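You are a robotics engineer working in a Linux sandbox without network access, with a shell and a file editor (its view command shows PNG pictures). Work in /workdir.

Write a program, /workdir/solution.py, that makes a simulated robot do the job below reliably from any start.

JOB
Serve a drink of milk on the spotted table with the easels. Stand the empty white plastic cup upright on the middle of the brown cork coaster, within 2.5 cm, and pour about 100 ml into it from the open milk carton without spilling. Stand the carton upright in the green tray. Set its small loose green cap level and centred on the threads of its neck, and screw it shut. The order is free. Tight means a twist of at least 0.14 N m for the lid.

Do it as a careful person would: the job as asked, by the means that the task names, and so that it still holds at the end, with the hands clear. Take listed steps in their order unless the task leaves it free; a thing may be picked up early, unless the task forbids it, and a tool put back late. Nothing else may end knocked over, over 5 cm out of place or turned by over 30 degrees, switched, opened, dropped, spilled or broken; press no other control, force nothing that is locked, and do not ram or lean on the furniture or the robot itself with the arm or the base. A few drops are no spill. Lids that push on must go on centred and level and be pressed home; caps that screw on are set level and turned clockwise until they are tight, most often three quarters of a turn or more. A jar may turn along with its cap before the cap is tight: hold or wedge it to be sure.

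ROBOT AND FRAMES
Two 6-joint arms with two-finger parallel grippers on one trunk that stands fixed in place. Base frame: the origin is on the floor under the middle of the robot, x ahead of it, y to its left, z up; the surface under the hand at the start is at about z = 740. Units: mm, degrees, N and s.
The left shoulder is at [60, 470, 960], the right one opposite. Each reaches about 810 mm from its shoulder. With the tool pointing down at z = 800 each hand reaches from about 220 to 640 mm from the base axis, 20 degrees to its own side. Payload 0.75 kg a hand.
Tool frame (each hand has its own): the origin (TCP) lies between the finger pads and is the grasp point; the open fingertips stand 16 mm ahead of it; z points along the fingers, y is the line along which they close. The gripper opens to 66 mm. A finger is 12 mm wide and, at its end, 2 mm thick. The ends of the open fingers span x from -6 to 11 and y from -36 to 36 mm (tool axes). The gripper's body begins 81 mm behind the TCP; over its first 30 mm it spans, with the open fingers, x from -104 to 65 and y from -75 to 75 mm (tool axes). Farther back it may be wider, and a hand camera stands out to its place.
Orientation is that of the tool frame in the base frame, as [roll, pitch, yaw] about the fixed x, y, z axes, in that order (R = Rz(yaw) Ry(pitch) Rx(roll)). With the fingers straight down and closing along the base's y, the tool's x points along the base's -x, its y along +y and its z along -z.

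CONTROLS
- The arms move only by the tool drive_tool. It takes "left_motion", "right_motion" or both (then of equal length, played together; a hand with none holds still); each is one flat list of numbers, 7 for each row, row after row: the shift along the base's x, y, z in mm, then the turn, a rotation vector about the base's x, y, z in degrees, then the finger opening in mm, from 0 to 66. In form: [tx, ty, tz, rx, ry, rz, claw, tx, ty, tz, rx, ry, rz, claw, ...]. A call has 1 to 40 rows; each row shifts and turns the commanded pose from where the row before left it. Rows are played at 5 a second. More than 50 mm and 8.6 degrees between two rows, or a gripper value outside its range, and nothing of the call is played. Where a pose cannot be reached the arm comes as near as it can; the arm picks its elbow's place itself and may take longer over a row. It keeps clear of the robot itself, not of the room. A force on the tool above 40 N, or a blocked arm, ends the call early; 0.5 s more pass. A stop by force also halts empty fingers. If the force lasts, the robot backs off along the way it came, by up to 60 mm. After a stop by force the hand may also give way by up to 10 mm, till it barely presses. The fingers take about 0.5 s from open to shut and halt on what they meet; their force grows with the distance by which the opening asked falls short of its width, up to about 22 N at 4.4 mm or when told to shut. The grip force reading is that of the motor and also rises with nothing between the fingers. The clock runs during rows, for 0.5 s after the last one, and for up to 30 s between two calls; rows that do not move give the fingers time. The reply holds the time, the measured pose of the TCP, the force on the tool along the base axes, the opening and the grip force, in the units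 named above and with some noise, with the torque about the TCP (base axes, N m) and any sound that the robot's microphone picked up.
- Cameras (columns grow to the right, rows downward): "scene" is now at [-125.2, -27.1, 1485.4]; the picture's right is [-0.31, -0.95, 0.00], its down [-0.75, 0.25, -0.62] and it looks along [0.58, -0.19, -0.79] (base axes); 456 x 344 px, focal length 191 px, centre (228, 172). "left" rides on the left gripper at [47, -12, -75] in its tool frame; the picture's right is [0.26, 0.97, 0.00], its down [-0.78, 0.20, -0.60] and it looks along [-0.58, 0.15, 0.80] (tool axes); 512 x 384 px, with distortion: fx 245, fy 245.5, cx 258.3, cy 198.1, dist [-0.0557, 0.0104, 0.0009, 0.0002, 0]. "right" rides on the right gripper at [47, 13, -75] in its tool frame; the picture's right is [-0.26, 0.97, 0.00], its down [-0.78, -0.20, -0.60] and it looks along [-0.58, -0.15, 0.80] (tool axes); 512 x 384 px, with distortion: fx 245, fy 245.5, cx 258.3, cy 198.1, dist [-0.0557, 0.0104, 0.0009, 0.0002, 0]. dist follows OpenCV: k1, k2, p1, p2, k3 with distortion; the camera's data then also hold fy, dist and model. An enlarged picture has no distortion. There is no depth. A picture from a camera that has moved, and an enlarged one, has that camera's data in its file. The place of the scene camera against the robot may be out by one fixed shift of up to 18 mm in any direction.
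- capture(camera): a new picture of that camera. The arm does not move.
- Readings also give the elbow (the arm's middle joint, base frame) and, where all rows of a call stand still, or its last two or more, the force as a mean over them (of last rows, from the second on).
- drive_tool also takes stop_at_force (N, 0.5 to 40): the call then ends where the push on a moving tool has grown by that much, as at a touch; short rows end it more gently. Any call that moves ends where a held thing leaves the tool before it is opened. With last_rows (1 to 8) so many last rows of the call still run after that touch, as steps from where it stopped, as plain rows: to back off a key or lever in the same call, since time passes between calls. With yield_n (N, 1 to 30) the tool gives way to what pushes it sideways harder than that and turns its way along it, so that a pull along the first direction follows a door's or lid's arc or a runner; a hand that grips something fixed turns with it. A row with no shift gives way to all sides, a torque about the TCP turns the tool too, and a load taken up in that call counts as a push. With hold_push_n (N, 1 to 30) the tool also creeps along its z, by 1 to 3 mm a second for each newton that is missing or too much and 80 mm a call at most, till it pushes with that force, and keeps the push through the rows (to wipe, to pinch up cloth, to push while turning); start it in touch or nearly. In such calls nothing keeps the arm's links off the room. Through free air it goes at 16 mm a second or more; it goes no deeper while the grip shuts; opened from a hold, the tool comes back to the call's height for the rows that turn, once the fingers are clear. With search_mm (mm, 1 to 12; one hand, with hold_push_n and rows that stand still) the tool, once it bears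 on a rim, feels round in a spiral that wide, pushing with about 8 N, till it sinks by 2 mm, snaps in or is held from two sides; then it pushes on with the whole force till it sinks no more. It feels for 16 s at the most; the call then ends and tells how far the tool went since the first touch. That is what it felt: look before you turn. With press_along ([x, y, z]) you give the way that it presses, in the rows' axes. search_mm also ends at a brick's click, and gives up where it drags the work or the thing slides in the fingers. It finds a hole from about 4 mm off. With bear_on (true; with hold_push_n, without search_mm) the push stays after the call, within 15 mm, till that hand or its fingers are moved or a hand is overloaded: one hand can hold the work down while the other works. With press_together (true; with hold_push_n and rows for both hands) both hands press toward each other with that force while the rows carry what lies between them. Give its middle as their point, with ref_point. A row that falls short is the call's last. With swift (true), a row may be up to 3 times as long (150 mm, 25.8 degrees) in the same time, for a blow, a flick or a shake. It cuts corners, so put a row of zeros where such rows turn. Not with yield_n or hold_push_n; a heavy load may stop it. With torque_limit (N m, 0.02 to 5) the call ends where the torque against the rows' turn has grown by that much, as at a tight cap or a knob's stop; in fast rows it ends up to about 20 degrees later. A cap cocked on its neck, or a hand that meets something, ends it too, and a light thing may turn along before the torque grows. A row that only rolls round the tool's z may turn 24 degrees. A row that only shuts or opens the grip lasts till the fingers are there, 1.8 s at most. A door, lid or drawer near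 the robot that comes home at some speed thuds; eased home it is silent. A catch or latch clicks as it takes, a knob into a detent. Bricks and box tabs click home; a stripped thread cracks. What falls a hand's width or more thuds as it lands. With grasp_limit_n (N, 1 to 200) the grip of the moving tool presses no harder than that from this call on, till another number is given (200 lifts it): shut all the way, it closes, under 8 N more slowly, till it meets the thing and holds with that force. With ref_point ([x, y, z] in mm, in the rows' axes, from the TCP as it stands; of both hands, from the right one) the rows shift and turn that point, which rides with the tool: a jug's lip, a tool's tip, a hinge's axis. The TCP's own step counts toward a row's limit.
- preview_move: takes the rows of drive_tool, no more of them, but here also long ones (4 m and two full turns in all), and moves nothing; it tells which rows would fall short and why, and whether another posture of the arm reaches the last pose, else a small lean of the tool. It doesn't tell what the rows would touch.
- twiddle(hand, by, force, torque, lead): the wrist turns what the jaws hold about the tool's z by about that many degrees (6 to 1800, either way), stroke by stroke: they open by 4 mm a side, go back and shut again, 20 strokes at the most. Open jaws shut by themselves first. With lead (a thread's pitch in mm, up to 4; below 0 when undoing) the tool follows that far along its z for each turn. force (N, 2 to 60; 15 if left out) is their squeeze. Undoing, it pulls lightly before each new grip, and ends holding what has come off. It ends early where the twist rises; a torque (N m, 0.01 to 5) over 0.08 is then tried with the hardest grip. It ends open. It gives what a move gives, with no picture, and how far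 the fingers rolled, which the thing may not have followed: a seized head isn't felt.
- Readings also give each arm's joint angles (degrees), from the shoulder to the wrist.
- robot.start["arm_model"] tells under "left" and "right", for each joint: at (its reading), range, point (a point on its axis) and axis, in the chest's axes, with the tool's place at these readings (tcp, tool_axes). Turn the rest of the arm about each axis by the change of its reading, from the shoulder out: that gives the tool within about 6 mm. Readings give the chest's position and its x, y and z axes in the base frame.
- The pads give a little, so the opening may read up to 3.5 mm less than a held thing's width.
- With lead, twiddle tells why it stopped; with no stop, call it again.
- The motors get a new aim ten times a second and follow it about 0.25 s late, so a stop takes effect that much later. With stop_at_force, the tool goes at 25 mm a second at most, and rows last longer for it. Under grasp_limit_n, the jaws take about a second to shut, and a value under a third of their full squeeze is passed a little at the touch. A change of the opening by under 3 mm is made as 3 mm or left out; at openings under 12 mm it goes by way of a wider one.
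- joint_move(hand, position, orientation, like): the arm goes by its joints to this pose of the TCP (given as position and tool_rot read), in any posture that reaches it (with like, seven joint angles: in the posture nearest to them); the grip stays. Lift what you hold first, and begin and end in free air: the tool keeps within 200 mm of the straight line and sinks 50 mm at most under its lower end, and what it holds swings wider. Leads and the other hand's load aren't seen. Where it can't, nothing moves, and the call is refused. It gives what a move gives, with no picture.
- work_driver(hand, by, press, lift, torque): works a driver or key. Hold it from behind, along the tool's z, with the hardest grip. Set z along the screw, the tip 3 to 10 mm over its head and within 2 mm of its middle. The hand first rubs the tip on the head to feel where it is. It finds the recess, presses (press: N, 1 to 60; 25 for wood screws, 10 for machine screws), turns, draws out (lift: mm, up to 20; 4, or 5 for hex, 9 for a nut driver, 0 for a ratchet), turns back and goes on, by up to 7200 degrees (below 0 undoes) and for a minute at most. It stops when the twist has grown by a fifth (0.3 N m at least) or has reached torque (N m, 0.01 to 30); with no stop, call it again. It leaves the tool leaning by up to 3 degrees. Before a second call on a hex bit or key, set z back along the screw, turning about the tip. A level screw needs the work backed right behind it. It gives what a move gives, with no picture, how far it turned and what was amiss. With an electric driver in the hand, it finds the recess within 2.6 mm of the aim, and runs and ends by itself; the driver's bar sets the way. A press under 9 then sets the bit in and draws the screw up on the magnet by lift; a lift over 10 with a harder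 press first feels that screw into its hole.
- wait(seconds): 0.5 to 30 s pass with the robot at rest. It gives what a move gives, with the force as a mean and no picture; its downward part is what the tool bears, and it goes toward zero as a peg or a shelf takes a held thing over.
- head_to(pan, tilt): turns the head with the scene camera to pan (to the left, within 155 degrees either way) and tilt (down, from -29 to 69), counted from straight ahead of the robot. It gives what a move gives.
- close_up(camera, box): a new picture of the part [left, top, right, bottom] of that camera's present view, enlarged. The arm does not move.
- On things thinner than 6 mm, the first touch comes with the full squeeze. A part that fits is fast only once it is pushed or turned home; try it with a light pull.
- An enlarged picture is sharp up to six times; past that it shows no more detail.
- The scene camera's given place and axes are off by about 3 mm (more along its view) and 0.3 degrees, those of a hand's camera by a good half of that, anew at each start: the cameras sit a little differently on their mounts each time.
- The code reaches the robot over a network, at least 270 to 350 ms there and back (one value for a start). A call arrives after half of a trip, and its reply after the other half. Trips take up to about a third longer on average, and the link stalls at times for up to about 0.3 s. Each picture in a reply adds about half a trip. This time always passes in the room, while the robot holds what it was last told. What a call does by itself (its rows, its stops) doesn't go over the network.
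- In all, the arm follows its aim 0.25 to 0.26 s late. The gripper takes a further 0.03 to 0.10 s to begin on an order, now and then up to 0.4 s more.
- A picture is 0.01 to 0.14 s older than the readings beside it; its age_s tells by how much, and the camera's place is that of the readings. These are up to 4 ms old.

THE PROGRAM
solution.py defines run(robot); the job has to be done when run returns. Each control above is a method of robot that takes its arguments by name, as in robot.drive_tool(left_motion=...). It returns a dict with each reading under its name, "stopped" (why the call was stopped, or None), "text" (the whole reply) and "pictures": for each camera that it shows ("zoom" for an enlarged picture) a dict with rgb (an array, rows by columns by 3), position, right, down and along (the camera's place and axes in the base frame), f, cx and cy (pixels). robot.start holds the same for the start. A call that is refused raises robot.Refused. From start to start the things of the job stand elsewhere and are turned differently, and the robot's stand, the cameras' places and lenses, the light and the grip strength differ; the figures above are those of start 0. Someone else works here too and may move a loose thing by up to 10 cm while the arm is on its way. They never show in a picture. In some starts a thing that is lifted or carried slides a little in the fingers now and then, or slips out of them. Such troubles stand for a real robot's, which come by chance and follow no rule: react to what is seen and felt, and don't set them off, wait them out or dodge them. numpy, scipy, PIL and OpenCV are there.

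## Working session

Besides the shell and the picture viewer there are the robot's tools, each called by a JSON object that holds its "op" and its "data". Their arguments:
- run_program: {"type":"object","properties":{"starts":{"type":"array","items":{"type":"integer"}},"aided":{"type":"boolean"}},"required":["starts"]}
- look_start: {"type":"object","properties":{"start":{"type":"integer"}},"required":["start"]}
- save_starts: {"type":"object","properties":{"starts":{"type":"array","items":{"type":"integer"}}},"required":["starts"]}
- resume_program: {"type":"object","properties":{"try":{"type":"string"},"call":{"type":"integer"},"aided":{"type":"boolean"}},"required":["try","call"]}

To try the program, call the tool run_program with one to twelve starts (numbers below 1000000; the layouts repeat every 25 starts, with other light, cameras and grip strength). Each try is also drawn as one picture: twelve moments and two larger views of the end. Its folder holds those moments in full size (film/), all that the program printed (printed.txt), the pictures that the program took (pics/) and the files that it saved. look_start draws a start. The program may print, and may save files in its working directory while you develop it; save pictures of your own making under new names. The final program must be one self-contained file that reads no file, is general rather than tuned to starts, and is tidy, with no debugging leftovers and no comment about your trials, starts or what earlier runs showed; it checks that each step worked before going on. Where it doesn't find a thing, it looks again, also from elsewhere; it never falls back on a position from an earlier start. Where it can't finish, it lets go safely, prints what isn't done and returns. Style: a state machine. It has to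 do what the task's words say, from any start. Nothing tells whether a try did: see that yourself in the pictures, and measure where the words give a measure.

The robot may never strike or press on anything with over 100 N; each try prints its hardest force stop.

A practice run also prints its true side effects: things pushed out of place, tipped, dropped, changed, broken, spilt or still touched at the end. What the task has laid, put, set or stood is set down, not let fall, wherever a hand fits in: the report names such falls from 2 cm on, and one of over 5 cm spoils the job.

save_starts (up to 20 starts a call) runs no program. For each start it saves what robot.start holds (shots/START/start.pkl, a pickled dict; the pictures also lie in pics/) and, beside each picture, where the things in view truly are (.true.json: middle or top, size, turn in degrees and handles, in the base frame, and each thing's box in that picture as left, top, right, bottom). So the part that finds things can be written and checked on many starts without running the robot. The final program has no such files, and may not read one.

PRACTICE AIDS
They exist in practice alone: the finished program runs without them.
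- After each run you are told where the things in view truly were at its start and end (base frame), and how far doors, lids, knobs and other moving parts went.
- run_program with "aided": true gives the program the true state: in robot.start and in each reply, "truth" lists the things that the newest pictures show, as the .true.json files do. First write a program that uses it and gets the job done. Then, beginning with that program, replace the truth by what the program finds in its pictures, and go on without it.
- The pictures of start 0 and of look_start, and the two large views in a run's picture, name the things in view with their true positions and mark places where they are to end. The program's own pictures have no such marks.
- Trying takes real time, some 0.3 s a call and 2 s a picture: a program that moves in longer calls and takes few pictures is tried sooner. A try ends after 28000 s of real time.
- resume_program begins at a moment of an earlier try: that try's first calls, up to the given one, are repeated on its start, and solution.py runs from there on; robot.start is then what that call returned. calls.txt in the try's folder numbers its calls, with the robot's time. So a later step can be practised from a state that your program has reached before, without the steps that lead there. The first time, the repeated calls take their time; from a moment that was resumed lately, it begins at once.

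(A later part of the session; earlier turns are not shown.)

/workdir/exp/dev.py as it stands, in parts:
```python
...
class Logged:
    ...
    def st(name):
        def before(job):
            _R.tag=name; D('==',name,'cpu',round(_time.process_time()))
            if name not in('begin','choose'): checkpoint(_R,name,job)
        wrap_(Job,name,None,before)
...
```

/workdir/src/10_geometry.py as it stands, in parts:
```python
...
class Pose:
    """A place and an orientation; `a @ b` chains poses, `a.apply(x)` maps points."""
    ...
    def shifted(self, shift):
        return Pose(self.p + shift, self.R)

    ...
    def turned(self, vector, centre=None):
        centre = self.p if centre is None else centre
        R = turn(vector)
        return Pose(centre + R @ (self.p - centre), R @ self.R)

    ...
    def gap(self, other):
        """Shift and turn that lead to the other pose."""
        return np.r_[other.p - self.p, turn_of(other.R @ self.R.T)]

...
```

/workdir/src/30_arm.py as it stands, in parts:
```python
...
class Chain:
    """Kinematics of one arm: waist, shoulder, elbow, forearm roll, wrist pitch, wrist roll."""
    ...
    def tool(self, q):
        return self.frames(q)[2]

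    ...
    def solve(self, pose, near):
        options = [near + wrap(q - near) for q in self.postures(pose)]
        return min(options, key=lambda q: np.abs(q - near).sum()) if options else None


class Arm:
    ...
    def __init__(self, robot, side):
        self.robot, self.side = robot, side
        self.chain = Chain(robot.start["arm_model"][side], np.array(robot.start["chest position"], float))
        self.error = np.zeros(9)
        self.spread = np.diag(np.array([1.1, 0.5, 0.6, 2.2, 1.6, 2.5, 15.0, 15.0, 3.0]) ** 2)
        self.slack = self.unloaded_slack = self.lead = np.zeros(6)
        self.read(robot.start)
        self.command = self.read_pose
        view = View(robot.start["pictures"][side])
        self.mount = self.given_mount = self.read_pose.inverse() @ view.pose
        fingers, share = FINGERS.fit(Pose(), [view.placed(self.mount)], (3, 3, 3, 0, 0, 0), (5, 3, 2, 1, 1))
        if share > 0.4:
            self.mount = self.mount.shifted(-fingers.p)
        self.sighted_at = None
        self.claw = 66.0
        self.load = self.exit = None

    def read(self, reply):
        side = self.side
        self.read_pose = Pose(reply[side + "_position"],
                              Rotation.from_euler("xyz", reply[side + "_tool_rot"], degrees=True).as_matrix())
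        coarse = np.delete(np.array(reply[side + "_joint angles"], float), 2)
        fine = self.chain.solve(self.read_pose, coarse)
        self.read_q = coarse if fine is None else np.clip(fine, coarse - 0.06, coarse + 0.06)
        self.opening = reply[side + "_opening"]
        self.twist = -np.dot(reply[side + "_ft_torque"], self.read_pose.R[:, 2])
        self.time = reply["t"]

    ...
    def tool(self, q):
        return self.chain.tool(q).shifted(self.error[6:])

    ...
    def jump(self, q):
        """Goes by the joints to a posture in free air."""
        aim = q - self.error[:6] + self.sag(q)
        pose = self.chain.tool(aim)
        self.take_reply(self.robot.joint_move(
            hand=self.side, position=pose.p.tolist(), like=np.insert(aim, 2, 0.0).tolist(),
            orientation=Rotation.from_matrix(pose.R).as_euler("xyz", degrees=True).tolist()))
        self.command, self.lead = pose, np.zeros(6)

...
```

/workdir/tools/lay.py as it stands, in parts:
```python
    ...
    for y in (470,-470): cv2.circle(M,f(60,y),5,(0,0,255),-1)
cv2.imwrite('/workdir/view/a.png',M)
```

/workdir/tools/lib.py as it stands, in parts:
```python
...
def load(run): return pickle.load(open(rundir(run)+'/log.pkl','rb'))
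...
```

{"op": "run_program", "data": {"starts": [1,2,3,8,12,15], "aided": true}}

```text
start 1: the program crashed; ended at 343 s after 209 calls; force stops 5, the hardest at 40 N; side effects: long life carton is still touched; picture: runs/024_start1/film.png
truly, at the start (base frame, mm): plastic cup middle [508.0, -62.0, 782.0], turned -14.0 degrees; cork coaster back middle [399.0, -140.0, 742.0], turned -123.0 degrees; long life milk carton middle [326.0, -18.0, 842.0], turned -125.0 degrees; finished tray top [390.0, 140.0, 744.0], turned -90.0 degrees; near table easel board middle [623.0, 278.0, 909.0], turned to 56.2 degrees (shut 20.0, open 80.0); flower painting middle [589.0, 328.0, 885.0], turned -90.0 degrees; lid middle [350.0, 270.0, 745.0], turned -180.0 degrees; finished work tray middle [390.0, 140.0, 752.0], turned -90.0 degrees; coloured pencil middle [328.0, -249.0, 744.0], turned -160.0 degrees; pencil sketch middle [455.0, -125.0, 740.0], its own corners [[446.0, 57.0, 740.0], [281.0, -73.0, 740.0], [464.0, -307.0, 741.0], [629.0, -177.0, 740.0]], 100% lying open
truly, at the end (base frame, mm): plastic cup middle [400.0, -142.0, 786.0], turned -24.0 degrees; cork coaster back middle [399.0, -141.0, 742.0], turned -123.0 degrees; long life milk carton middle [426.0, 153.0, 846.0], turned -128.0 degrees; finished tray top [390.0, 140.0, 744.0], turned -90.0 degrees; finished work tray middle [390.0, 140.0, 752.0], turned -90.0 degrees; lid middle [350.0, 270.0, 745.0], turned -180.0 degrees; near table easel board middle [623.0, 278.0, 909.0], turned to 56.2 degrees (shut 20.0, open 80.0); flower painting middle [589.0, 328.0, 885.0], turned -90.0 degrees; pencil sketch middle [455.0, -125.0, 740.0], its own corners [[446.0, 57.0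, 740.0], [281.0, -73.0, 740.0], [464.0, -307.0, 741.0], [629.0, -177.0, 740.0]], 100% lying open; coloured pencil middle [328.0, -249.0, 744.0], turned -160.0 degrees
truly, parts that move: near table easel board turns from 20 (shut) to 80 (open) degrees: 56.2 at the start, 56.2 to 56.2 on the way, 56.2 at the end; far table easel board turns from 20 (shut) to 80 (open) degrees: 56.2 at the start, 56.2 to 56.2 on the way, 56.2 at the end; near table easel stay turns from -45 (shut) to 60 (open) degrees: 0.2 at the start, 0.2 to 0.2 on the way, 0.2 at the end
pour: stopped in row 8 (right hand): the force on the tool passed its limit at 40 N (the readings are from after the stop); the commanded pose is now the measured one
stand_carton: stopped in row 6 (right hand): the force on the tool passed its limit at 40 N (the readings are from after the stop); the commanded pose is now the measured one
stand_carton: stopped in row 7 (right hand): the force on the tool passed its limit at 40 N (the readings are from after the stop); the commanded pose is now the measured one
stand_carton: stopped in row 6 (right hand): the force on the tool passed its limit at 40 N (the readings are from after the stop); the commanded pose is now the measured one
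stand_carton: the carton does not stand as it should
pour: stopped in row 9 (right hand): the force on the tool passed its limit at 40 N (the readings are from after the stop); the commanded pose is now the measured one
calls 209 t 342.3 cpu 44
Traceback (most recent call last):
  File "solution.py", line 1813, in run
    try: main(robot)
         ~~~~^^^^^^^
  File "solution.py", line 1809, in main
    else: robot.job=Job(robot); robot.job.work()
                                ~~~~~~~~~~~~~~^^
  File "solution.py", line 1431, in work
    state = state()
  File "solution.py", line 1769, in g
    b=before and before(*a,**k); r=f(*a,**k)
                                   ~^^^^^^^^
  File "solution.py", line 1486, in survey
    self.look_round(kind)
    ~~~~~~~~~~~~~~~^^^^^^
  File "solution.py", line 1346, in look_round
    self.hover(arm, point)
    ~~~~~~~~~~^^^^^^^^^^^^
  File "solution.py", line 1335, in hover
    self.travel(arm, max(arm.postures(pose), key=lambda q: q[4]))
                     ~~~^^^^^^^^^^^^^^^^^^^^^^^^^^^^^^^^^^^^^^^^
ValueError: max() iterable argument is empty

start 2: the program crashed; ended at 290 s after 160 calls; force stops 0; side effects: long life carton is still touched; picture: runs/024_start2/film.png
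truly, at the start (base frame, mm): plastic cup middle [406.0, -167.0, 782.0], turned -30.0 degrees; cork coaster back middle [261.0, -182.0, 742.0], turned 92.0 degrees; long life milk carton middle [323.0, -52.0, 842.0], turned -14.0 degrees; finished tray top [340.0, 90.0, 744.0], turned -90.0 degrees; near table easel board middle [573.0, 228.0, 909.0], turned to 56.2 degrees (shut 20.0, open 80.0); finished work tray middle [340.0, 90.0, 752.0], turned -90.0 degrees; flower painting middle [539.0, 278.0, 885.0], turned -90.0 degrees; pencil sketch middle [405.0, -175.0, 740.0], its own corners [[396.0, 7.0, 740.0], [231.0, -123.0, 740.0], [414.0, -357.0, 741.0], [579.0, -227.0, 740.0]], 100% lying open; lid middle [300.0, 220.0, 745.0], turned -180.0 degrees; coloured pencil middle [278.0, -299.0, 744.0], turned -160.0 degrees; blank canvas middle [554.0, -532.0, 952.0], turned -90.0 degrees; far table easel board middle [543.0, -522.0, 909.0], turned to 56.2 degrees (shut 20.0, open 80.0)
truly, at the end (base frame, mm): plastic cup middle [257.0, -185.0, 786.0], turned -28.0 degrees; cork coaster back middle [261.0, -180.0, 742.0], turned 93.0 degrees; long life milk carton middle [360.0, 53.0, 892.0], turned 1.0 degrees; finished tray top [340.0, 90.0, 744.0], turned -90.0 degrees; finished work tray middle [340.0, 90.0, 752.0], turned -90.0 degrees; lid middle [300.0, 220.0, 745.0], turned -180.0 degrees; pencil sketch middle [405.0, -175.0, 740.0], its own corners [[396.0, 7.0, 740.0], [231.0, -123.0, 740.0], [414.0, -357.0, 741.0], [579.0, -227.0, 740.0]], 100% lying open; near table easel board middle [573.0, 228.0, 909.0], turned to 56.2 degrees (shut 20.0, open 80.0); flower painting middle [539.0, 278.0, 885.0], turned -90.0 degrees
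truly, parts that move: near table easel board turns from 20 (shut) to 80 (open) degrees: 56.2 at the start, 56.2 to 56.2 on the way, 56.2 at the end; far table easel board turns from 20 (shut) to 80 (open) degrees: 56.2 at the start, 56.2 to 56.2 on the way, 56.2 at the end; far table easel stay turns from -45 (shut) to 60 (open) degrees: 0.2 at the start, 0.2 to 0.2 on the way, 0.2 at the end; near table easel stay turns from -45 (shut) to 60 (open) degrees: 0.2 at the start, 0.2 to 0.2 on the way, 0.2 at the end
pour h190 s60 m25 milk 93
stand_carton: the tray is not where it was
calls 160 t 289.2 cpu 22
Traceback (most recent call last):
  File "solution.py", line 1813, in run
    try: main(robot)
         ~~~~^^^^^^^
  File "solution.py", line 1809, in main
    else: robot.job=Job(robot); robot.job.work()
                                ~~~~~~~~~~~~~~^^
  File "solution.py", line 1431, in work
    state = state()
  File "solution.py", line 1769, in g
    b=before and before(*a,**k); r=f(*a,**k)
                                   ~^^^^^^^^
  File "solution.py", line 1486, in survey
    self.look_round(kind)
    ~~~~~~~~~~~~~~~^^^^^^
  File "solution.py", line 1346, in look_round
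    self.hover(arm, point)
    ~~~~~~~~~~^^^^^^^^^^^^
  File "solution.py", line 1335, in hover
    self.travel(arm, max(arm.postures(pose), key=lambda q: q[4]))
                     ~~~^^^^^^^^^^^^^^^^^^^^^^^^^^^^^^^^^^^^^^^^
ValueError: max() iterable argument is empty

start 3: the program crashed; ended at 16 s after 13 calls; force stops 0; side effects: none; picture: runs/024_start3/film.png
truly, at the start (base frame, mm): plastic cup middle [519.0, -115.0, 782.0], turned 115.0 degrees; cork coaster back middle [404.0, -236.0, 742.0], turned 168.0 degrees; long life milk carton middle [296.0, -140.0, 842.0], turned -45.0 degrees; finished tray top [336.0, 45.0, 744.0], turned 87.0 degrees; finished work tray middle [336.0, 45.0, 752.0], turned 87.0 degrees; coloured pencil middle [328.0, -349.0, 744.0], turned -160.0 degrees; lid middle [350.0, 170.0, 745.0], turned 180.0 degrees; pencil sketch middle [455.0, -225.0, 740.0], its own corners [[446.0, -44.0, 740.0], [281.0, -173.0, 740.0], [464.0, -407.0, 741.0], [629.0, -278.0, 740.0]], 100% lying open; flower painting middle [590.0, 228.0, 885.0], turned -90.0 degrees; near table easel board middle [623.0, 178.0, 909.0], turned to 56.2 degrees (shut 20.0, open 80.0); far table easel board middle [593.0, -572.0, 909.0], turned to 56.2 degrees (shut 20.0, open 80.0); blank canvas middle [603.0, -582.0, 952.0], turned -90.0 degrees
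truly, at the end (base frame, mm): plastic cup middle [519.0, -115.0, 782.0], turned 115.0 degrees; cork coaster back middle [404.0, -236.0, 742.0], turned 168.0 degrees; long life milk carton middle [296.0, -140.0, 842.0], turned -45.0 degrees; finished tray top [336.0, 45.0, 744.0], turned 87.0 degrees; lid middle [350.0, 170.0, 745.0], turned 180.0 degrees; flower painting middle [590.0, 228.0, 885.0], turned -90.0 degrees; near table easel board middle [623.0, 178.0, 909.0], turned to 56.2 degrees (shut 20.0, open 80.0); finished work tray middle [336.0, 45.0, 752.0], turned 87.0 degrees; blank canvas middle [603.0, -582.0, 952.0], turned -90.0 degrees; far table easel board middle [593.0, -572.0, 909.0], turned to 56.2 degrees (shut 20.0, open 80.0); pencil sketch middle [415.0, -685.0, 740.0], its own corners [[515.0, -585.0, 740.0], [305.0, -596.0, 740.0], [315.0, -785.0, 740.0], [524.0, -775.0, 740.0]], 100% lying open; coloured pencil middle [328.0, -349.0, 744.0], turned -160.0 degrees
truly, parts that move: near table easel board turns from 20 (shut) to 80 (open) degrees: 56.2 at the start, 56.2 to 56.2 on the way, 56.2 at the end; far table easel board turns from 20 (shut) to 80 (open) degrees: 56.2 at the start, 56.2 to 56.2 on the way, 56.2 at the end
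calls 13 t 15.9 cpu 4
Traceback (most recent call last):
  File "solution.py", line 1813, in run
    try: main(robot)
         ~~~~^^^^^^^
  File "solution.py", line 1809, in main
    else: robot.job=Job(robot); robot.job.work()
                                ~~~~~~~~~~~~~~^^
  File "solution.py", line 1431, in work
    state = state()
  File "solution.py", line 1769, in g
    b=before and before(*a,**k); r=f(*a,**k)
                                   ~^^^^^^^^
  File "solution.py", line 1474, in begin
    self.look_round(kind)
    ~~~~~~~~~~~~~~~^^^^^^
  File "solution.py", line 1346, in look_round
    self.hover(arm, point)
    ~~~~~~~~~~^^^^^^^^^^^^
  File "solution.py", line 1335, in hover
    self.travel(arm, max(arm.postures(pose), key=lambda q: q[4]))
                     ~~~^^^^^^^^^^^^^^^^^^^^^^^^^^^^^^^^^^^^^^^^
ValueError: max() iterable argument is empty

start 8: the program ran to its end; ended at 1127 s after 667 calls; force stops 1, the hardest at 40 N; side effects: none; picture: runs/024_start8/film.png
truly, at the start (base frame, mm): plastic cup middle [598.0, -187.0, 782.0], turned 105.0 degrees; cork coaster back middle [377.0, -200.0, 742.0], turned -166.0 degrees; long life milk carton middle [431.0, -77.0, 842.0], turned -134.0 degrees; finished tray top [440.0, 90.0, 744.0], turned -90.0 degrees; finished work tray middle [440.0, 90.0, 752.0], turned -90.0 degrees; lid middle [400.0, 220.0, 745.0], turned 180.0 degrees; paint palette middle [450.0, -900.0, 745.0], turned -168.0 degrees; pencil sketch middle [465.0, -635.0, 740.0], its own corners [[565.0, -535.0, 740.0], [355.0, -546.0, 740.0], [365.0, -736.0, 740.0], [575.0, -725.0, 740.0]], 100% lying open; blank canvas middle [653.0, -532.0, 952.0], turned -90.0 degrees
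truly, at the end (base frame, mm): plastic cup middle [376.0, -198.0, 786.0], turned 121.0 degrees; cork coaster back middle [376.0, -199.0, 742.0], turned -164.0 degrees; long life milk carton middle [439.0, 63.0, 845.0], turned -165.0 degrees; finished tray top [441.0, 91.0, 744.0], turned -90.0 degrees; finished work tray middle [441.0, 91.0, 752.0], turned -90.0 degrees; lid middle [400.0, 220.0, 745.0], turned 180.0 degrees; pencil sketch middle [505.0, -175.0, 740.0], its own corners [[496.0, 6.0, 740.0], [331.0, -123.0, 740.0], [514.0, -357.0, 741.0], [679.0, -228.0, 740.0]], 100% lying open; flower painting middle [640.0, 278.0, 885.0], turned -90.0 degrees; near table easel board middle [673.0, 228.0, 909.0], turned to 56.2 degrees (shut 20.0, open 80.0); coloured pencil middle [378.0, -299.0, 744.0], turned -160.0 degrees
truly, parts that move: far table easel board turns from 20 (shut) to 80 (open) degrees: 56.2 at the start, 56.2 to 56.2 on the way, 56.2 at the end; near table easel board turns from 20 (shut) to 80 (open) degrees: 56.2 at the start, 56.2 to 56.2 on the way, 56.2 at the end; near table easel stay turns from -45 (shut) to 60 (open) degrees: 0.2 at the start, 0.2 to 0.2 on the way, 0.2 at the end; far table easel stay turns from -45 (shut) to 60 (open) degrees: 0.2 at the start, 0.2 to 0.2 on the way, 0.2 at the end
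pour: stopped in row 9 (right hand): the force on the tool passed its limit at 40 N (the readings are from after the stop); the commanded pose is now the measured one
pour h190 s90 m25 milk 94
Not done: the cap is not screwed on
calls 667 t 1126.5 cpu 52

start 12: the program ran to its end; ended at 89 s after 62 calls; force stops 5, the hardest at 40 N; side effects: long life carton is still touched; picture: runs/024_start12/film.png
truly, at the start (base frame, mm): plastic cup middle [596.0, -101.0, 782.0], turned -69.0 degrees; cork coaster back middle [428.0, -88.0, 742.0], turned -8.0 degrees; long life milk carton middle [508.0, 23.0, 842.0], turned -98.0 degrees; finished tray top [440.0, 190.0, 744.0], turned -90.0 degrees; finished work tray middle [440.0, 190.0, 752.0], turned -90.0 degrees; lid middle [400.0, 320.0, 745.0], turned 180.0 degrees; paint palette middle [450.0, -800.0, 745.0], turned -168.0 degrees; pencil sketch middle [465.0, -535.0, 740.0], its own corners [[565.0, -435.0, 740.0], [355.0, -446.0, 740.0], [365.0, -636.0, 740.0], [575.0, -625.0, 740.0]], 100% lying open; near table easel board middle [673.0, 328.0, 909.0], turned to 56.2 degrees (shut 20.0, open 80.0); flower painting middle [640.0, 378.0, 885.0], turned -90.0 degrees; blank canvas middle [653.0, -432.0, 952.0], turned -90.0 degrees; far table easel board middle [643.0, -422.0, 909.0], turned to 56.2 degrees (shut 20.0, open 80.0); pencil sketch middle [505.0, -75.0, 740.0], its own corners [[496.0, 106.0, 740.0], [331.0, -23.0, 740.0], [514.0, -257.0, 741.0], [679.0, -128.0, 740.0]], 100% lying open
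truly, at the end (base frame, mm): plastic cup middle [596.0, -101.0, 782.0], turned -69.0 degrees; cork coaster back middle [428.0, -88.0, 742.0], turned -8.0 degrees; long life milk carton middle [509.0, 26.0, 889.0], turned -98.0 degrees; finished tray top [440.0, 190.0, 744.0], turned -90.0 degrees; pencil sketch middle [505.0, -75.0, 740.0], its own corners [[496.0, 106.0, 740.0], [331.0, -23.0, 740.0], [514.0, -257.0, 741.0], [679.0, -128.0, 740.0]], 100% lying open; finished work tray middle [440.0, 190.0, 752.0], turned -90.0 degrees; coloured pencil middle [378.0, -199.0, 744.0], turned -160.0 degrees; near table easel board middle [673.0, 328.0, 909.0], turned to 56.2 degrees (shut 20.0, open 80.0); lid middle [400.0, 320.0, 745.0], turned 180.0 degrees; flower painting middle [640.0, 378.0, 885.0], turned -90.0 degrees; pencil sketch middle [465.0, -535.0, 740.0], its own corners [[565.0, -435.0, 740.0], [355.0, -446.0, 740.0], [365.0, -636.0, 740.0], [575.0, -625.0, 740.0]], 100% lying open; blank canvas middle [653.0, -432.0, 952.0], turned -90.0 degrees; far table easel board middle [643.0, -422.0, 909.0], turned to 56.2 degrees (shut 20.0, open 80.0)
truly, parts that move: near table easel board turns from 20 (shut) to 80 (open) degrees: 56.2 at the start, 56.2 to 56.2 on the way, 56.2 at the end; far table easel board turns from 20 (shut) to 80 (open) degrees: 56.2 at the start, 56.2 to 56.2 on the way, 56.2 at the end
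set_carton: stopped in row 4 (left hand): the force on the tool passed its limit at 40 N (the readings are from after the stop); the commanded pose is now the measured one
set_carton: stopped in row 11 (left hand): the force on the tool passed its limit at 40 N (the readings are from after the stop); the commanded pose is now the measured one
set_carton: stopped in row 4 (left hand): the force on the tool passed its limit at 40 N (the readings are from after the stop); the commanded pose is now the measured one
set_carton: stopped in row 8 (left hand): the force on the tool passed its limit at 40 N (the readings are from after the stop); the commanded pose is now the measured one
set_carton: stopped in row 2 (left hand): the force on the tool passed its limit at 40 N (the readings are from after the stop); the commanded pose is now the measured one
the left hand could not be freed: no free way for the carton
Not done: the cup is not on the coaster; the cup holds only 0 ml; the carton is not in the tray; the cap is not screwed on
calls 62 t 88.5 cpu 26

start 15: the program ran to its end; ended at 106 s after 70 calls; force stops 5, the hardest at 40 N; side effects: long life carton is still touched; long life carton does not stay where it was left; picture: runs/024_start15/film.png
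truly, at the start (base frame, mm): plastic cup middle [620.0, -177.0, 782.0], turned 68.0 degrees; cork coaster back middle [515.0, -148.0, 742.0], turned 164.0 degrees; long life milk carton middle [574.0, -33.0, 842.0], turned 142.0 degrees; finished tray top [508.0, 149.0, 744.0], turned 88.0 degrees; finished work tray middle [508.0, 149.0, 752.0], turned 88.0 degrees; lid middle [450.0, 270.0, 745.0], turned -180.0 degrees; paint palette middle [500.0, -850.0, 745.0], turned -168.0 degrees; pencil sketch middle [515.0, -585.0, 740.0], its own corners [[615.0, -485.0, 740.0], [405.0, -496.0, 740.0], [415.0, -685.0, 740.0], [625.0, -674.0, 740.0]], 100% lying open; flower painting middle [689.0, 328.0, 885.0], turned -90.0 degrees; near table easel board middle [723.0, 278.0, 909.0], turned to 56.2 degrees (shut 20.0, open 80.0)
truly, at the end (base frame, mm): plastic cup middle [620.0, -177.0, 782.0], turned 68.0 degrees; cork coaster back middle [515.0, -148.0, 742.0], turned 164.0 degrees; long life milk carton middle [567.0, -29.0, 883.0], turned 142.0 degrees; finished tray top [508.0, 149.0, 744.0], turned 88.0 degrees; pencil sketch middle [555.0, -125.0, 740.0], its own corners [[546.0, 57.0, 740.0], [381.0, -73.0, 740.0], [564.0, -307.0, 741.0], [729.0, -177.0, 740.0]], 100% lying open; finished work tray middle [508.0, 149.0, 752.0], turned 88.0 degrees; coloured pencil middle [428.0, -249.0, 744.0], turned -160.0 degrees; near table easel board middle [723.0, 278.0, 909.0], turned to 56.2 degrees (shut 20.0, open 80.0); lid middle [450.0, 270.0, 745.0], turned -180.0 degrees; flower painting middle [689.0, 328.0, 885.0], turned -90.0 degrees; pencil sketch middle [515.0, -585.0, 740.0], its own corners [[615.0, -485.0, 740.0], [405.0, -496.0, 740.0],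 [415.0, -685.0, 740.0], [625.0, -674.0, 740.0]], 100% lying open; near table easel middle [802.0, 278.0, 760.0], turned -180.0 degrees
truly, parts that move: near table easel board turns from 20 (shut) to 80 (open) degrees: 56.2 at the start, 56.2 to 56.2 on the way, 56.2 at the end
set_carton: stopped in row 4 (left hand): the force on the tool passed its limit at 40 N (the readings are from after the stop); the commanded pose is now the measured one
set_carton: stopped in row 2 (left hand): the force on the tool passed its limit at 40 N (the readings are from after the stop); the commanded pose is now the measured one
set_carton: stopped in row 6 (left hand): the force on the tool passed its limit at 40 N (the readings are from after the stop); the commanded pose is now the measured one
set_carton: stopped in row 5 (left hand): the force on the tool passed its limit at 40 N (the readings are from after the stop); the commanded pose is now the measured one
set_carton: stopped in row 6 (left hand): the force on the tool passed its limit at 40 N (the readings are from after the stop); the commanded pose is now the measured one
the left hand could not be freed: no free way for the carton
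Not done: the cup is not on the coaster; the cup holds only 0 ml; the carton is not in the tray; the cap is not screwed on
calls 70 t 105.9 cpu 32
```

```bash
cd /workdir; for s in 12 15; do echo "## $s"; grep -v "fit .* confirm\|search" runs/024_start$s/debug.txt | sed -n '/pick/,$p' | cut -c1-170 | head -24; done; python - <<'E'
exec(open('/workdir/tools/lib.py').read())
for s in (1,8,12,15):
    L=load(f'024_start{s}/'[:-1]) if s!=1 else pickle.load(open('/workdir/runs/024_start1/log.pkl','rb'))
    n=0
    for e in L:
        if e[0] in('start','cmd'): continue
        n+=1
        if e[3].get('stopped'):
            side='left' if 'left_motion' in e[2] else 'right'; r=e[3]
            rows=np.array(e[2][side+'_motion']).reshape(-1,7)
            print(s,n,e[1],r['stopped'][11:30],r[side+'_position'],r[side+'_joint angles'],r[side+'_ft_force'],r[side+'_ft_torque'],len(rows),rows[:,:3].sum(0).round())
E
```

```text
## 12
[11 6]   pick left TOP_GRASPS[6] yaw -97 merit 14 [31.8 48.6 58.1 55.3 60.8 91.2]
[13 36]   sight left True [-0.8 -1.4 -1.3  0.2  0.3 -0.1]
[15 39]   sight left True [-0.2 -0.3  0.3  0.1  0.1  0. ]
[15 39]   fit CARTON aim sh 0.83 d [-0.4 -0.9 -0.6 -0.  -0.  -0.1] mid [514.8  26.4 841.1] -98 0 true ([508.0, 23.0, 842.0], -98.0, 0)
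[16 43]   go l [514.8  26.4 956.4] gap [ 0.6 -0.8 -0.5 -0.1 -0.1 -0.1] calls 1 open 65.9 F [ 0.8  0.1 -0.1]
[17 43]   sight left True [-0.1 -0.5  1.3  0.   0.  -0. ]
[17 43]   fit CARTON aim sh 0.96 d [ 0.  -0.2  0.  -0.  -0.   0.1] mid [514.8  26.2 841.1] -97 0 true ([508.0, 23.0, 842.0], -98.0, 0)
[18 47]   go l [514.8  26.2 904.4] gap [ 0.4 -0.7  2.  -0.2 -0.2  0. ] calls 1 open 65.9 F [-0.5  0.  -0.3]
[19 48]   grip l (0, 200) 60.1 32.8 moved [0.4 0.1 0.4]
[19 48] == set_carton cpu 24
[19 48]   carry merit 20 [array([514.9,  27. , 948.3]), array([482.3, 111.6, 948.3]), array([449.7, 196.2, 948.3])]
[21 53]    STOP stopped in row 4 (left hand): the force on the tool passed its limit at 40 N (the readings are from after the stop); the commanded pose is now the measure
[21 53] !! TROUBLE stopped in row 4 (left hand): the force on the tool passed its limit at 40 N (the readings are from after the stop); the commanded pose is now the meas
[21 53] == recover cpu 24
[23 56] == survey cpu 24
[30 56] == set_carton cpu 24
[30 56]   carry merit 20 [array([515.2,  28.7, 950.5]), array([482.4, 112.4, 949.4]), array([449.6, 196.2, 948.3])]
[31 62]    STOP stopped in row 11 (left hand): the force on the tool passed its limit at 40 N (the readings are from after the stop); the commanded pose is now the measur
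[31 62] !! TROUBLE stopped in row 11 (left hand): the force on the tool passed its limit at 40 N (the readings are from after the stop); the commanded pose is now the mea
[31 62] == recover cpu 25
[33 65] == survey cpu 25
[40 65] == set_carton cpu 25
[40 65]   carry merit 20 [array([517.6,  27.1, 950.9]), array([483.6, 111.7, 949.6]), array([449.6, 196.2, 948.3])]
[41 70]    STOP stopped in row 4 (left hand): the force on the tool passed its limit at 40 N (the readings are from after the stop); the commanded pose is now the measure
## 15
[11 6]   pick left TOP_GRASPS[7] yaw -38 merit 14 [ 44.4  52.4  50.5 -11.8  25.8  14.6]
[13 38]   sight left True [-1.1 -4.1  0.2 -0.4  0.4 -0.3]
[15 42]   sight left False [ 0.4  0.1 -0.3 -0.  -0.   0. ]
[15 42]   fit CARTON aim sh 0.75 d [ 0.  -1.3  0.7  0.   0.  -0.1] mid [569.9 -30.9 842.4] -38 0 true ([574.0, -33.0, 842.0], 142.0, 0)
[18 48]   go l [569.9 -30.9 957.7] gap [-0.6 -0.6  0.5  0.1 -0.1 -0.2] calls 3 open 65.9 F [ 4.  -1.9 -0.1]
[19 48]   sight left False [ 0.8  0.2  0.2  0.  -0.1  0. ]
[19 48]   fit CARTON aim sh 0.66 d [ 0.4 -0.2  0.1 -0.   0.   0.2] mid [570.3 -31.  842.5] -38 0 true ([574.0, -33.0, 842.0], 142.0, 0)
[20 52]   go l [570.3 -31.  905.8] gap [ 0.4 -0.4 -0.6 -0.  -0.1 -0.1] calls 1 open 65.9 F [ 0.3  1.3 -0.5]
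[21 54]   grip l (0, 200) 59.8 33.4 moved [-0.1 -0.3  0.2]
[21 54] == set_carton cpu 25
[21 54]   carry merit 20 [array([569.8, -30.9, 950.8]), array([462.6,  31.2, 950.8]), array([481.7, 153.6, 950.8])]
[23 59]    STOP stopped in row 4 (left hand): the force on the tool passed its limit at 40 N (the readings are from after the stop); the commanded pose is now the measure
[23 59] !! TROUBLE stopped in row 4 (left hand): the force on the tool passed its limit at 40 N (the readings are from after the stop); the commanded pose is now the meas
[23 59] == recover cpu 25
[25 62] == survey cpu 25
[35 62] == set_carton cpu 25
[35 62]   carry merit 20 [array([568.8, -29.7, 953. ]), array([460.4,  30.8, 951.9]), array([477.2, 153.8, 950.8])]
[37 72]    STOP stopped in row 2 (left hand): the force on the tool passed its limit at 40 N (the readings are from after the stop); the commanded pose is now the measure
[37 72] !! TROUBLE stopped in row 2 (left hand): the force on the tool passed its limit at 40 N (the readings are from after the stop); the commanded pose is now the meas
[37 72] == recover cpu 26
[39 75] == survey cpu 26
[46 75] == set_carton cpu 26
[46 75]   carry merit 15 [array([570.4, -30.5, 953.5]), array([461.3,  30. , 952.1]), array([477.2, 153.8, 950.8])]
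[47 82]    STOP stopped in row 6 (left hand): the force on the tool passed its limit at 40 N (the readings are from after the stop); the commanded pose is now the measure
1 71 pour row 8 (right hand): [366.8, 120.2, 837.7] [70.4, 50.4, 0.0, 80.6, -120.7, 31.8, 137.3] [0.4, 1.2, -0.4] [-0.03, 0.08, -0.17] 18 [ -1.  -2. 112.]
1 85 stand_carton row 6 (right hand): [366.0, 117.8, 838.7] [70.4, 49.6, 0.0, 80.8, -117.4, 30.8, 133.3] [-0.4, 1.0, -1.1] [0.02, -0.09, -0.32] 12 [ 1.  3. 67.]
1 102 stand_carton row 7 (right hand): [363.4, 114.9, 841.9] [70.4, 48.2, 0.0, 81.5, -112.9, 29.1, 127.8] [-1.3, -1.9, 0.7] [-0.12, 0.2, 0.01] 12 [ 1.  3. 67.]
1 116 stand_carton row 6 (right hand): [361.6, 112.5, 841.6] [70.5, 47.6, 0.0, 81.7, -109.1, 28.3, 123.5] [-1.0, -0.8, 0.1] [-0.04, -0.12, -0.32] 12 [ 1.  2. 65.]
1 201 pour row 9 (right hand): [432.8, 143.4, 842.5] [61.5, 56.1, 0.0, 66.8, 42.3, -15.2, -34.8] [3.5, 5.4, -1.0] [-0.16, 0.38, 0.15] 14 [-2.  0. 66.]
8 73 pour row 9 (right hand): [428.8, 67.6, 843.8] [54.7, 44.7, 0.0, 89.5, -7.3, -21.2, 3.9] [2.0, 3.1, 1.3] [-0.39, 0.21, -0.07] 14 [-1. -1. 66.]
12 21 set_carton row 4 (left hand):  [509.1, 24.4, 923.6] [31.8, 48.5, 0.0, 53.7, 51.8, 65.0, 97.8] [5.9, -3.2, -0.1] [-0.11, 0.24, -0.12] 4 [-1. -0. 28.]
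12 31 set_carton row 11 (left hand): [511.5, 23.0, 943.2] [31.8, 48.5, 0.0, 49.7, 50.3, 67.8, 102.0] [5.5, -3.1, -1.0] [-0.16, 0.2, -0.05] 12 [-1. -1. 74.]
12 41 set_carton row 4 (left hand):  [511.1, 24.0, 942.4] [31.8, 48.7, 0.0, 49.4, 49.9, 68.2, 102.3] [5.6, -3.5, -1.1] [-0.09, 0.25, -0.17] 8 [-1. -1. 55.]
12 51 set_carton row 8 (left hand):  [513.1, 22.9, 954.7] [31.8, 48.7, 0.0, 47.0, 49.1, 69.5, 104.1] [-5.5, 3.6, -3.1] [-0.26, -0.06, 0.2] 8 [-1. -1. 56.]
12 62 set_carton row 2 (left hand):  [512.4, 23.3, 950.3] [31.8, 48.7, 0.0, 47.8, 49.4, 69.2, 103.8] [-18.2, 10.3, -7.0] [-0.32, -0.2, 0.3] 20 [-67. 169. -20.]
15 23 set_carton row 4 (left hand):  [587.0, -14.7, 918.8] [43.5, 52.1, 0.0, 45.9, -5.3, 35.3, 13.4] [3.3, -4.3, 0.3] [0.19, 0.1, 0.02] 4 [-0.  0. 27.]
15 37 set_carton row 2 (left hand):  [587.1, -16.3, 944.8] [43.5, 52.4, 0.0, 40.0, -4.0, 41.8, 12.0] [-22.2, 20.4, -8.0] [-0.2, -0.28, 0.0] 4 [-3.  3. -7.]
15 47 set_carton row 6 (left hand):  [586.7, -18.0, 947.7] [43.5, 52.5, 0.0, 39.3, -3.5, 42.1, 11.3] [4.8, -5.5, 0.1] [0.34, 0.25, 0.04] 6 [-2.  0. 47.]
15 57 set_carton row 5 (left hand):  [585.1, -18.0, 941.0] [43.4, 52.6, 0.0, 40.1, -2.8, 41.7, 10.5] [-13.2, 13.3, -7.9] [-0.25, -0.32, -0.04] 5 [-2.  1. 45.]
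15 70 set_carton row 6 (left hand):  [582.6, -17.5, 942.9] [43.4, 52.7, 0.0, 39.2, -2.2, 43.6, 10.0] [5.5, -6.2, 0.9] [0.22, 0.23, 0.06] 7 [-3.  1. 52.]
```

View /workdir/runs/024_start12/film.png

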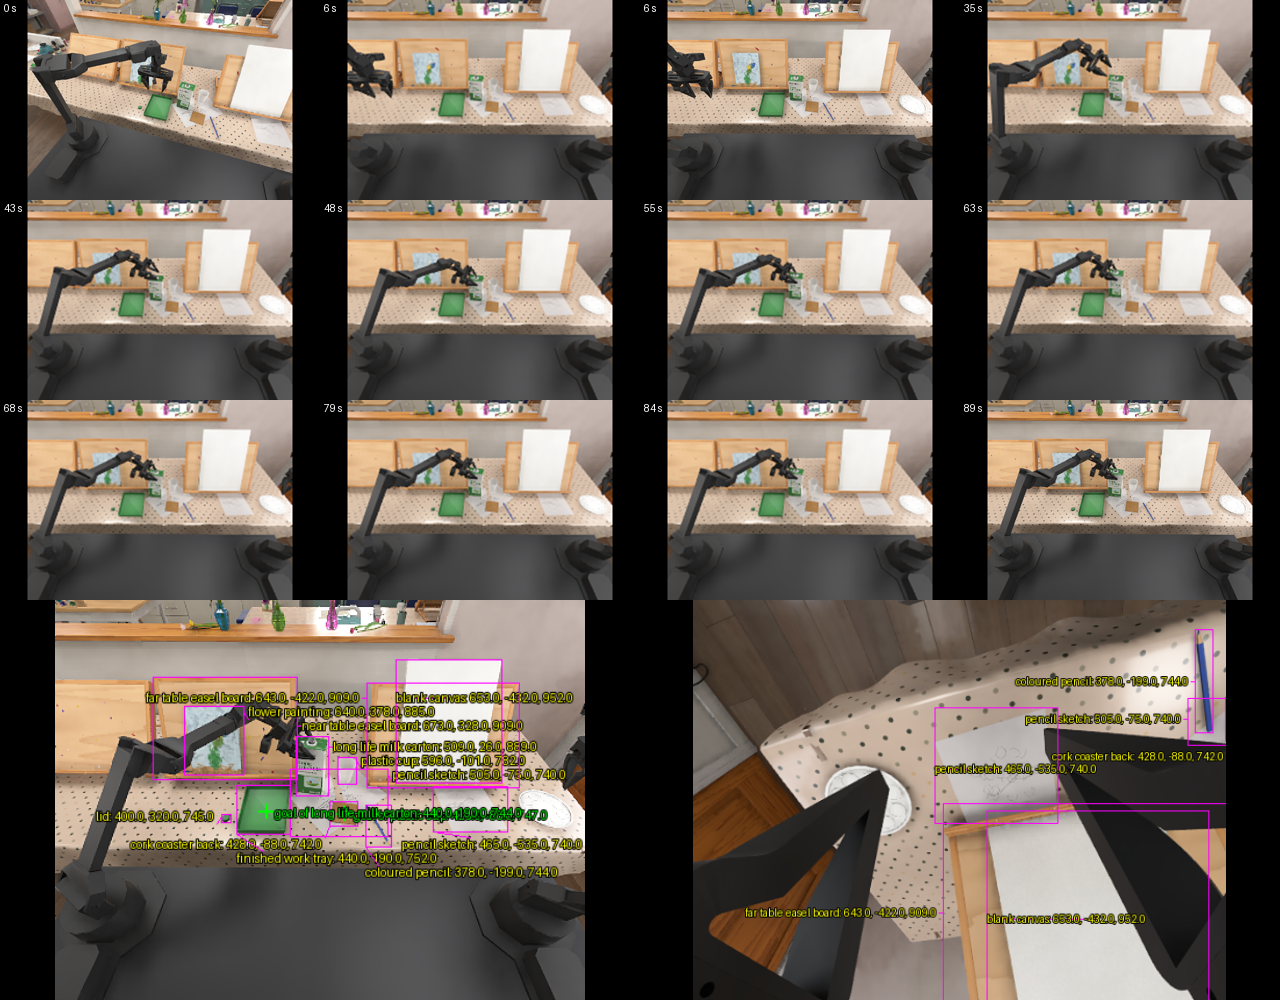

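```bash
cd /workdir; cat > tools/f1.py <<'E'
exec(open('/workdir/tools/lib.py').read())
import matplotlib; matplotlib.use('Agg'); import matplotlib.pyplot as plt
def jac(ch,q):
    t=ch.tool(q); return np.array([t.gap(ch.tool(q+.01*np.eye(6)[i]))/.01*np.r_[[180/np.pi/1000]*3,1,1,1] for i in range(6)]).T
class Rb: pass
fig,ax=plt.subplots(4,6,figsize=(20,12))
for k,run in enumerate(sys.argv[1:]):
    L=pickle.load(open(f'/workdir/runs/{run}/log.pkl','rb')); st=L[0][1]
    for side,col in (('left','b'),('right','r')):
        ch=Chain(st['arm_model'][side],np.array(st['chest position'],float))
        rp=lambda r:Pose(r[side+'_position'],Rotation.from_euler('xyz',r[side+'_tool_rot'],degrees=True).as_matrix())
        cmd=rp(st); X=[]
        for e in L[1:]:
            if e[0]=='cmd' or side+'_position' not in e[3]: continue
            r=e[3]
            if e[0]=='joint_move' and e[2]['hand']==side: cmd=Pose(e[2]['position'],Rotation.from_euler('xyz',e[2]['orientation'],degrees=True).as_matrix())
            elif side+'_motion' in e[2]:
                for row in np.array(e[2][side+'_motion']).reshape(-1,7): cmd=cmd.shifted(row[:3]).turned(row[3:6])
                if r['stopped']: cmd=rp(r); continue
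            else: continue
            q=np.delete(np.array(r[side+'_joint angles']),2); qf=ch.solve(rp(r),q); qc=ch.solve(cmd,q)
            if qc is None or qf is None or abs(q[4])<12: continue
            tau=jac(ch,q).T@np.r_[r[side+'_ft_force'],r[side+'_ft_torque']]
            X.append(np.r_[qc-qf,tau,ch.tool(q).p[:2]-ch.shoulder[:2]])
        X=np.array(X)
        for j in range(6): ax[k,j].scatter(X[:,j],X[:,6+j],c=col,s=8); ax[k,j].set_title(f'{run} j{j}'); ax[k,j].grid(True)
plt.tight_layout(); plt.savefig('/workdir/view/a.png',dpi=75)
E
python tools/f1.py 023_start0 024_start1 024_start8 024_start2
```

```text
Traceback (most recent call last):
  File "/workdir/tools/f1.py", line 2, in <module>
    import matplotlib; matplotlib.use('Agg'); import matplotlib.pyplot as plt
    ^^^^^^^^^^^^^^^^^
ModuleNotFoundError: No module named 'matplotlib'
```

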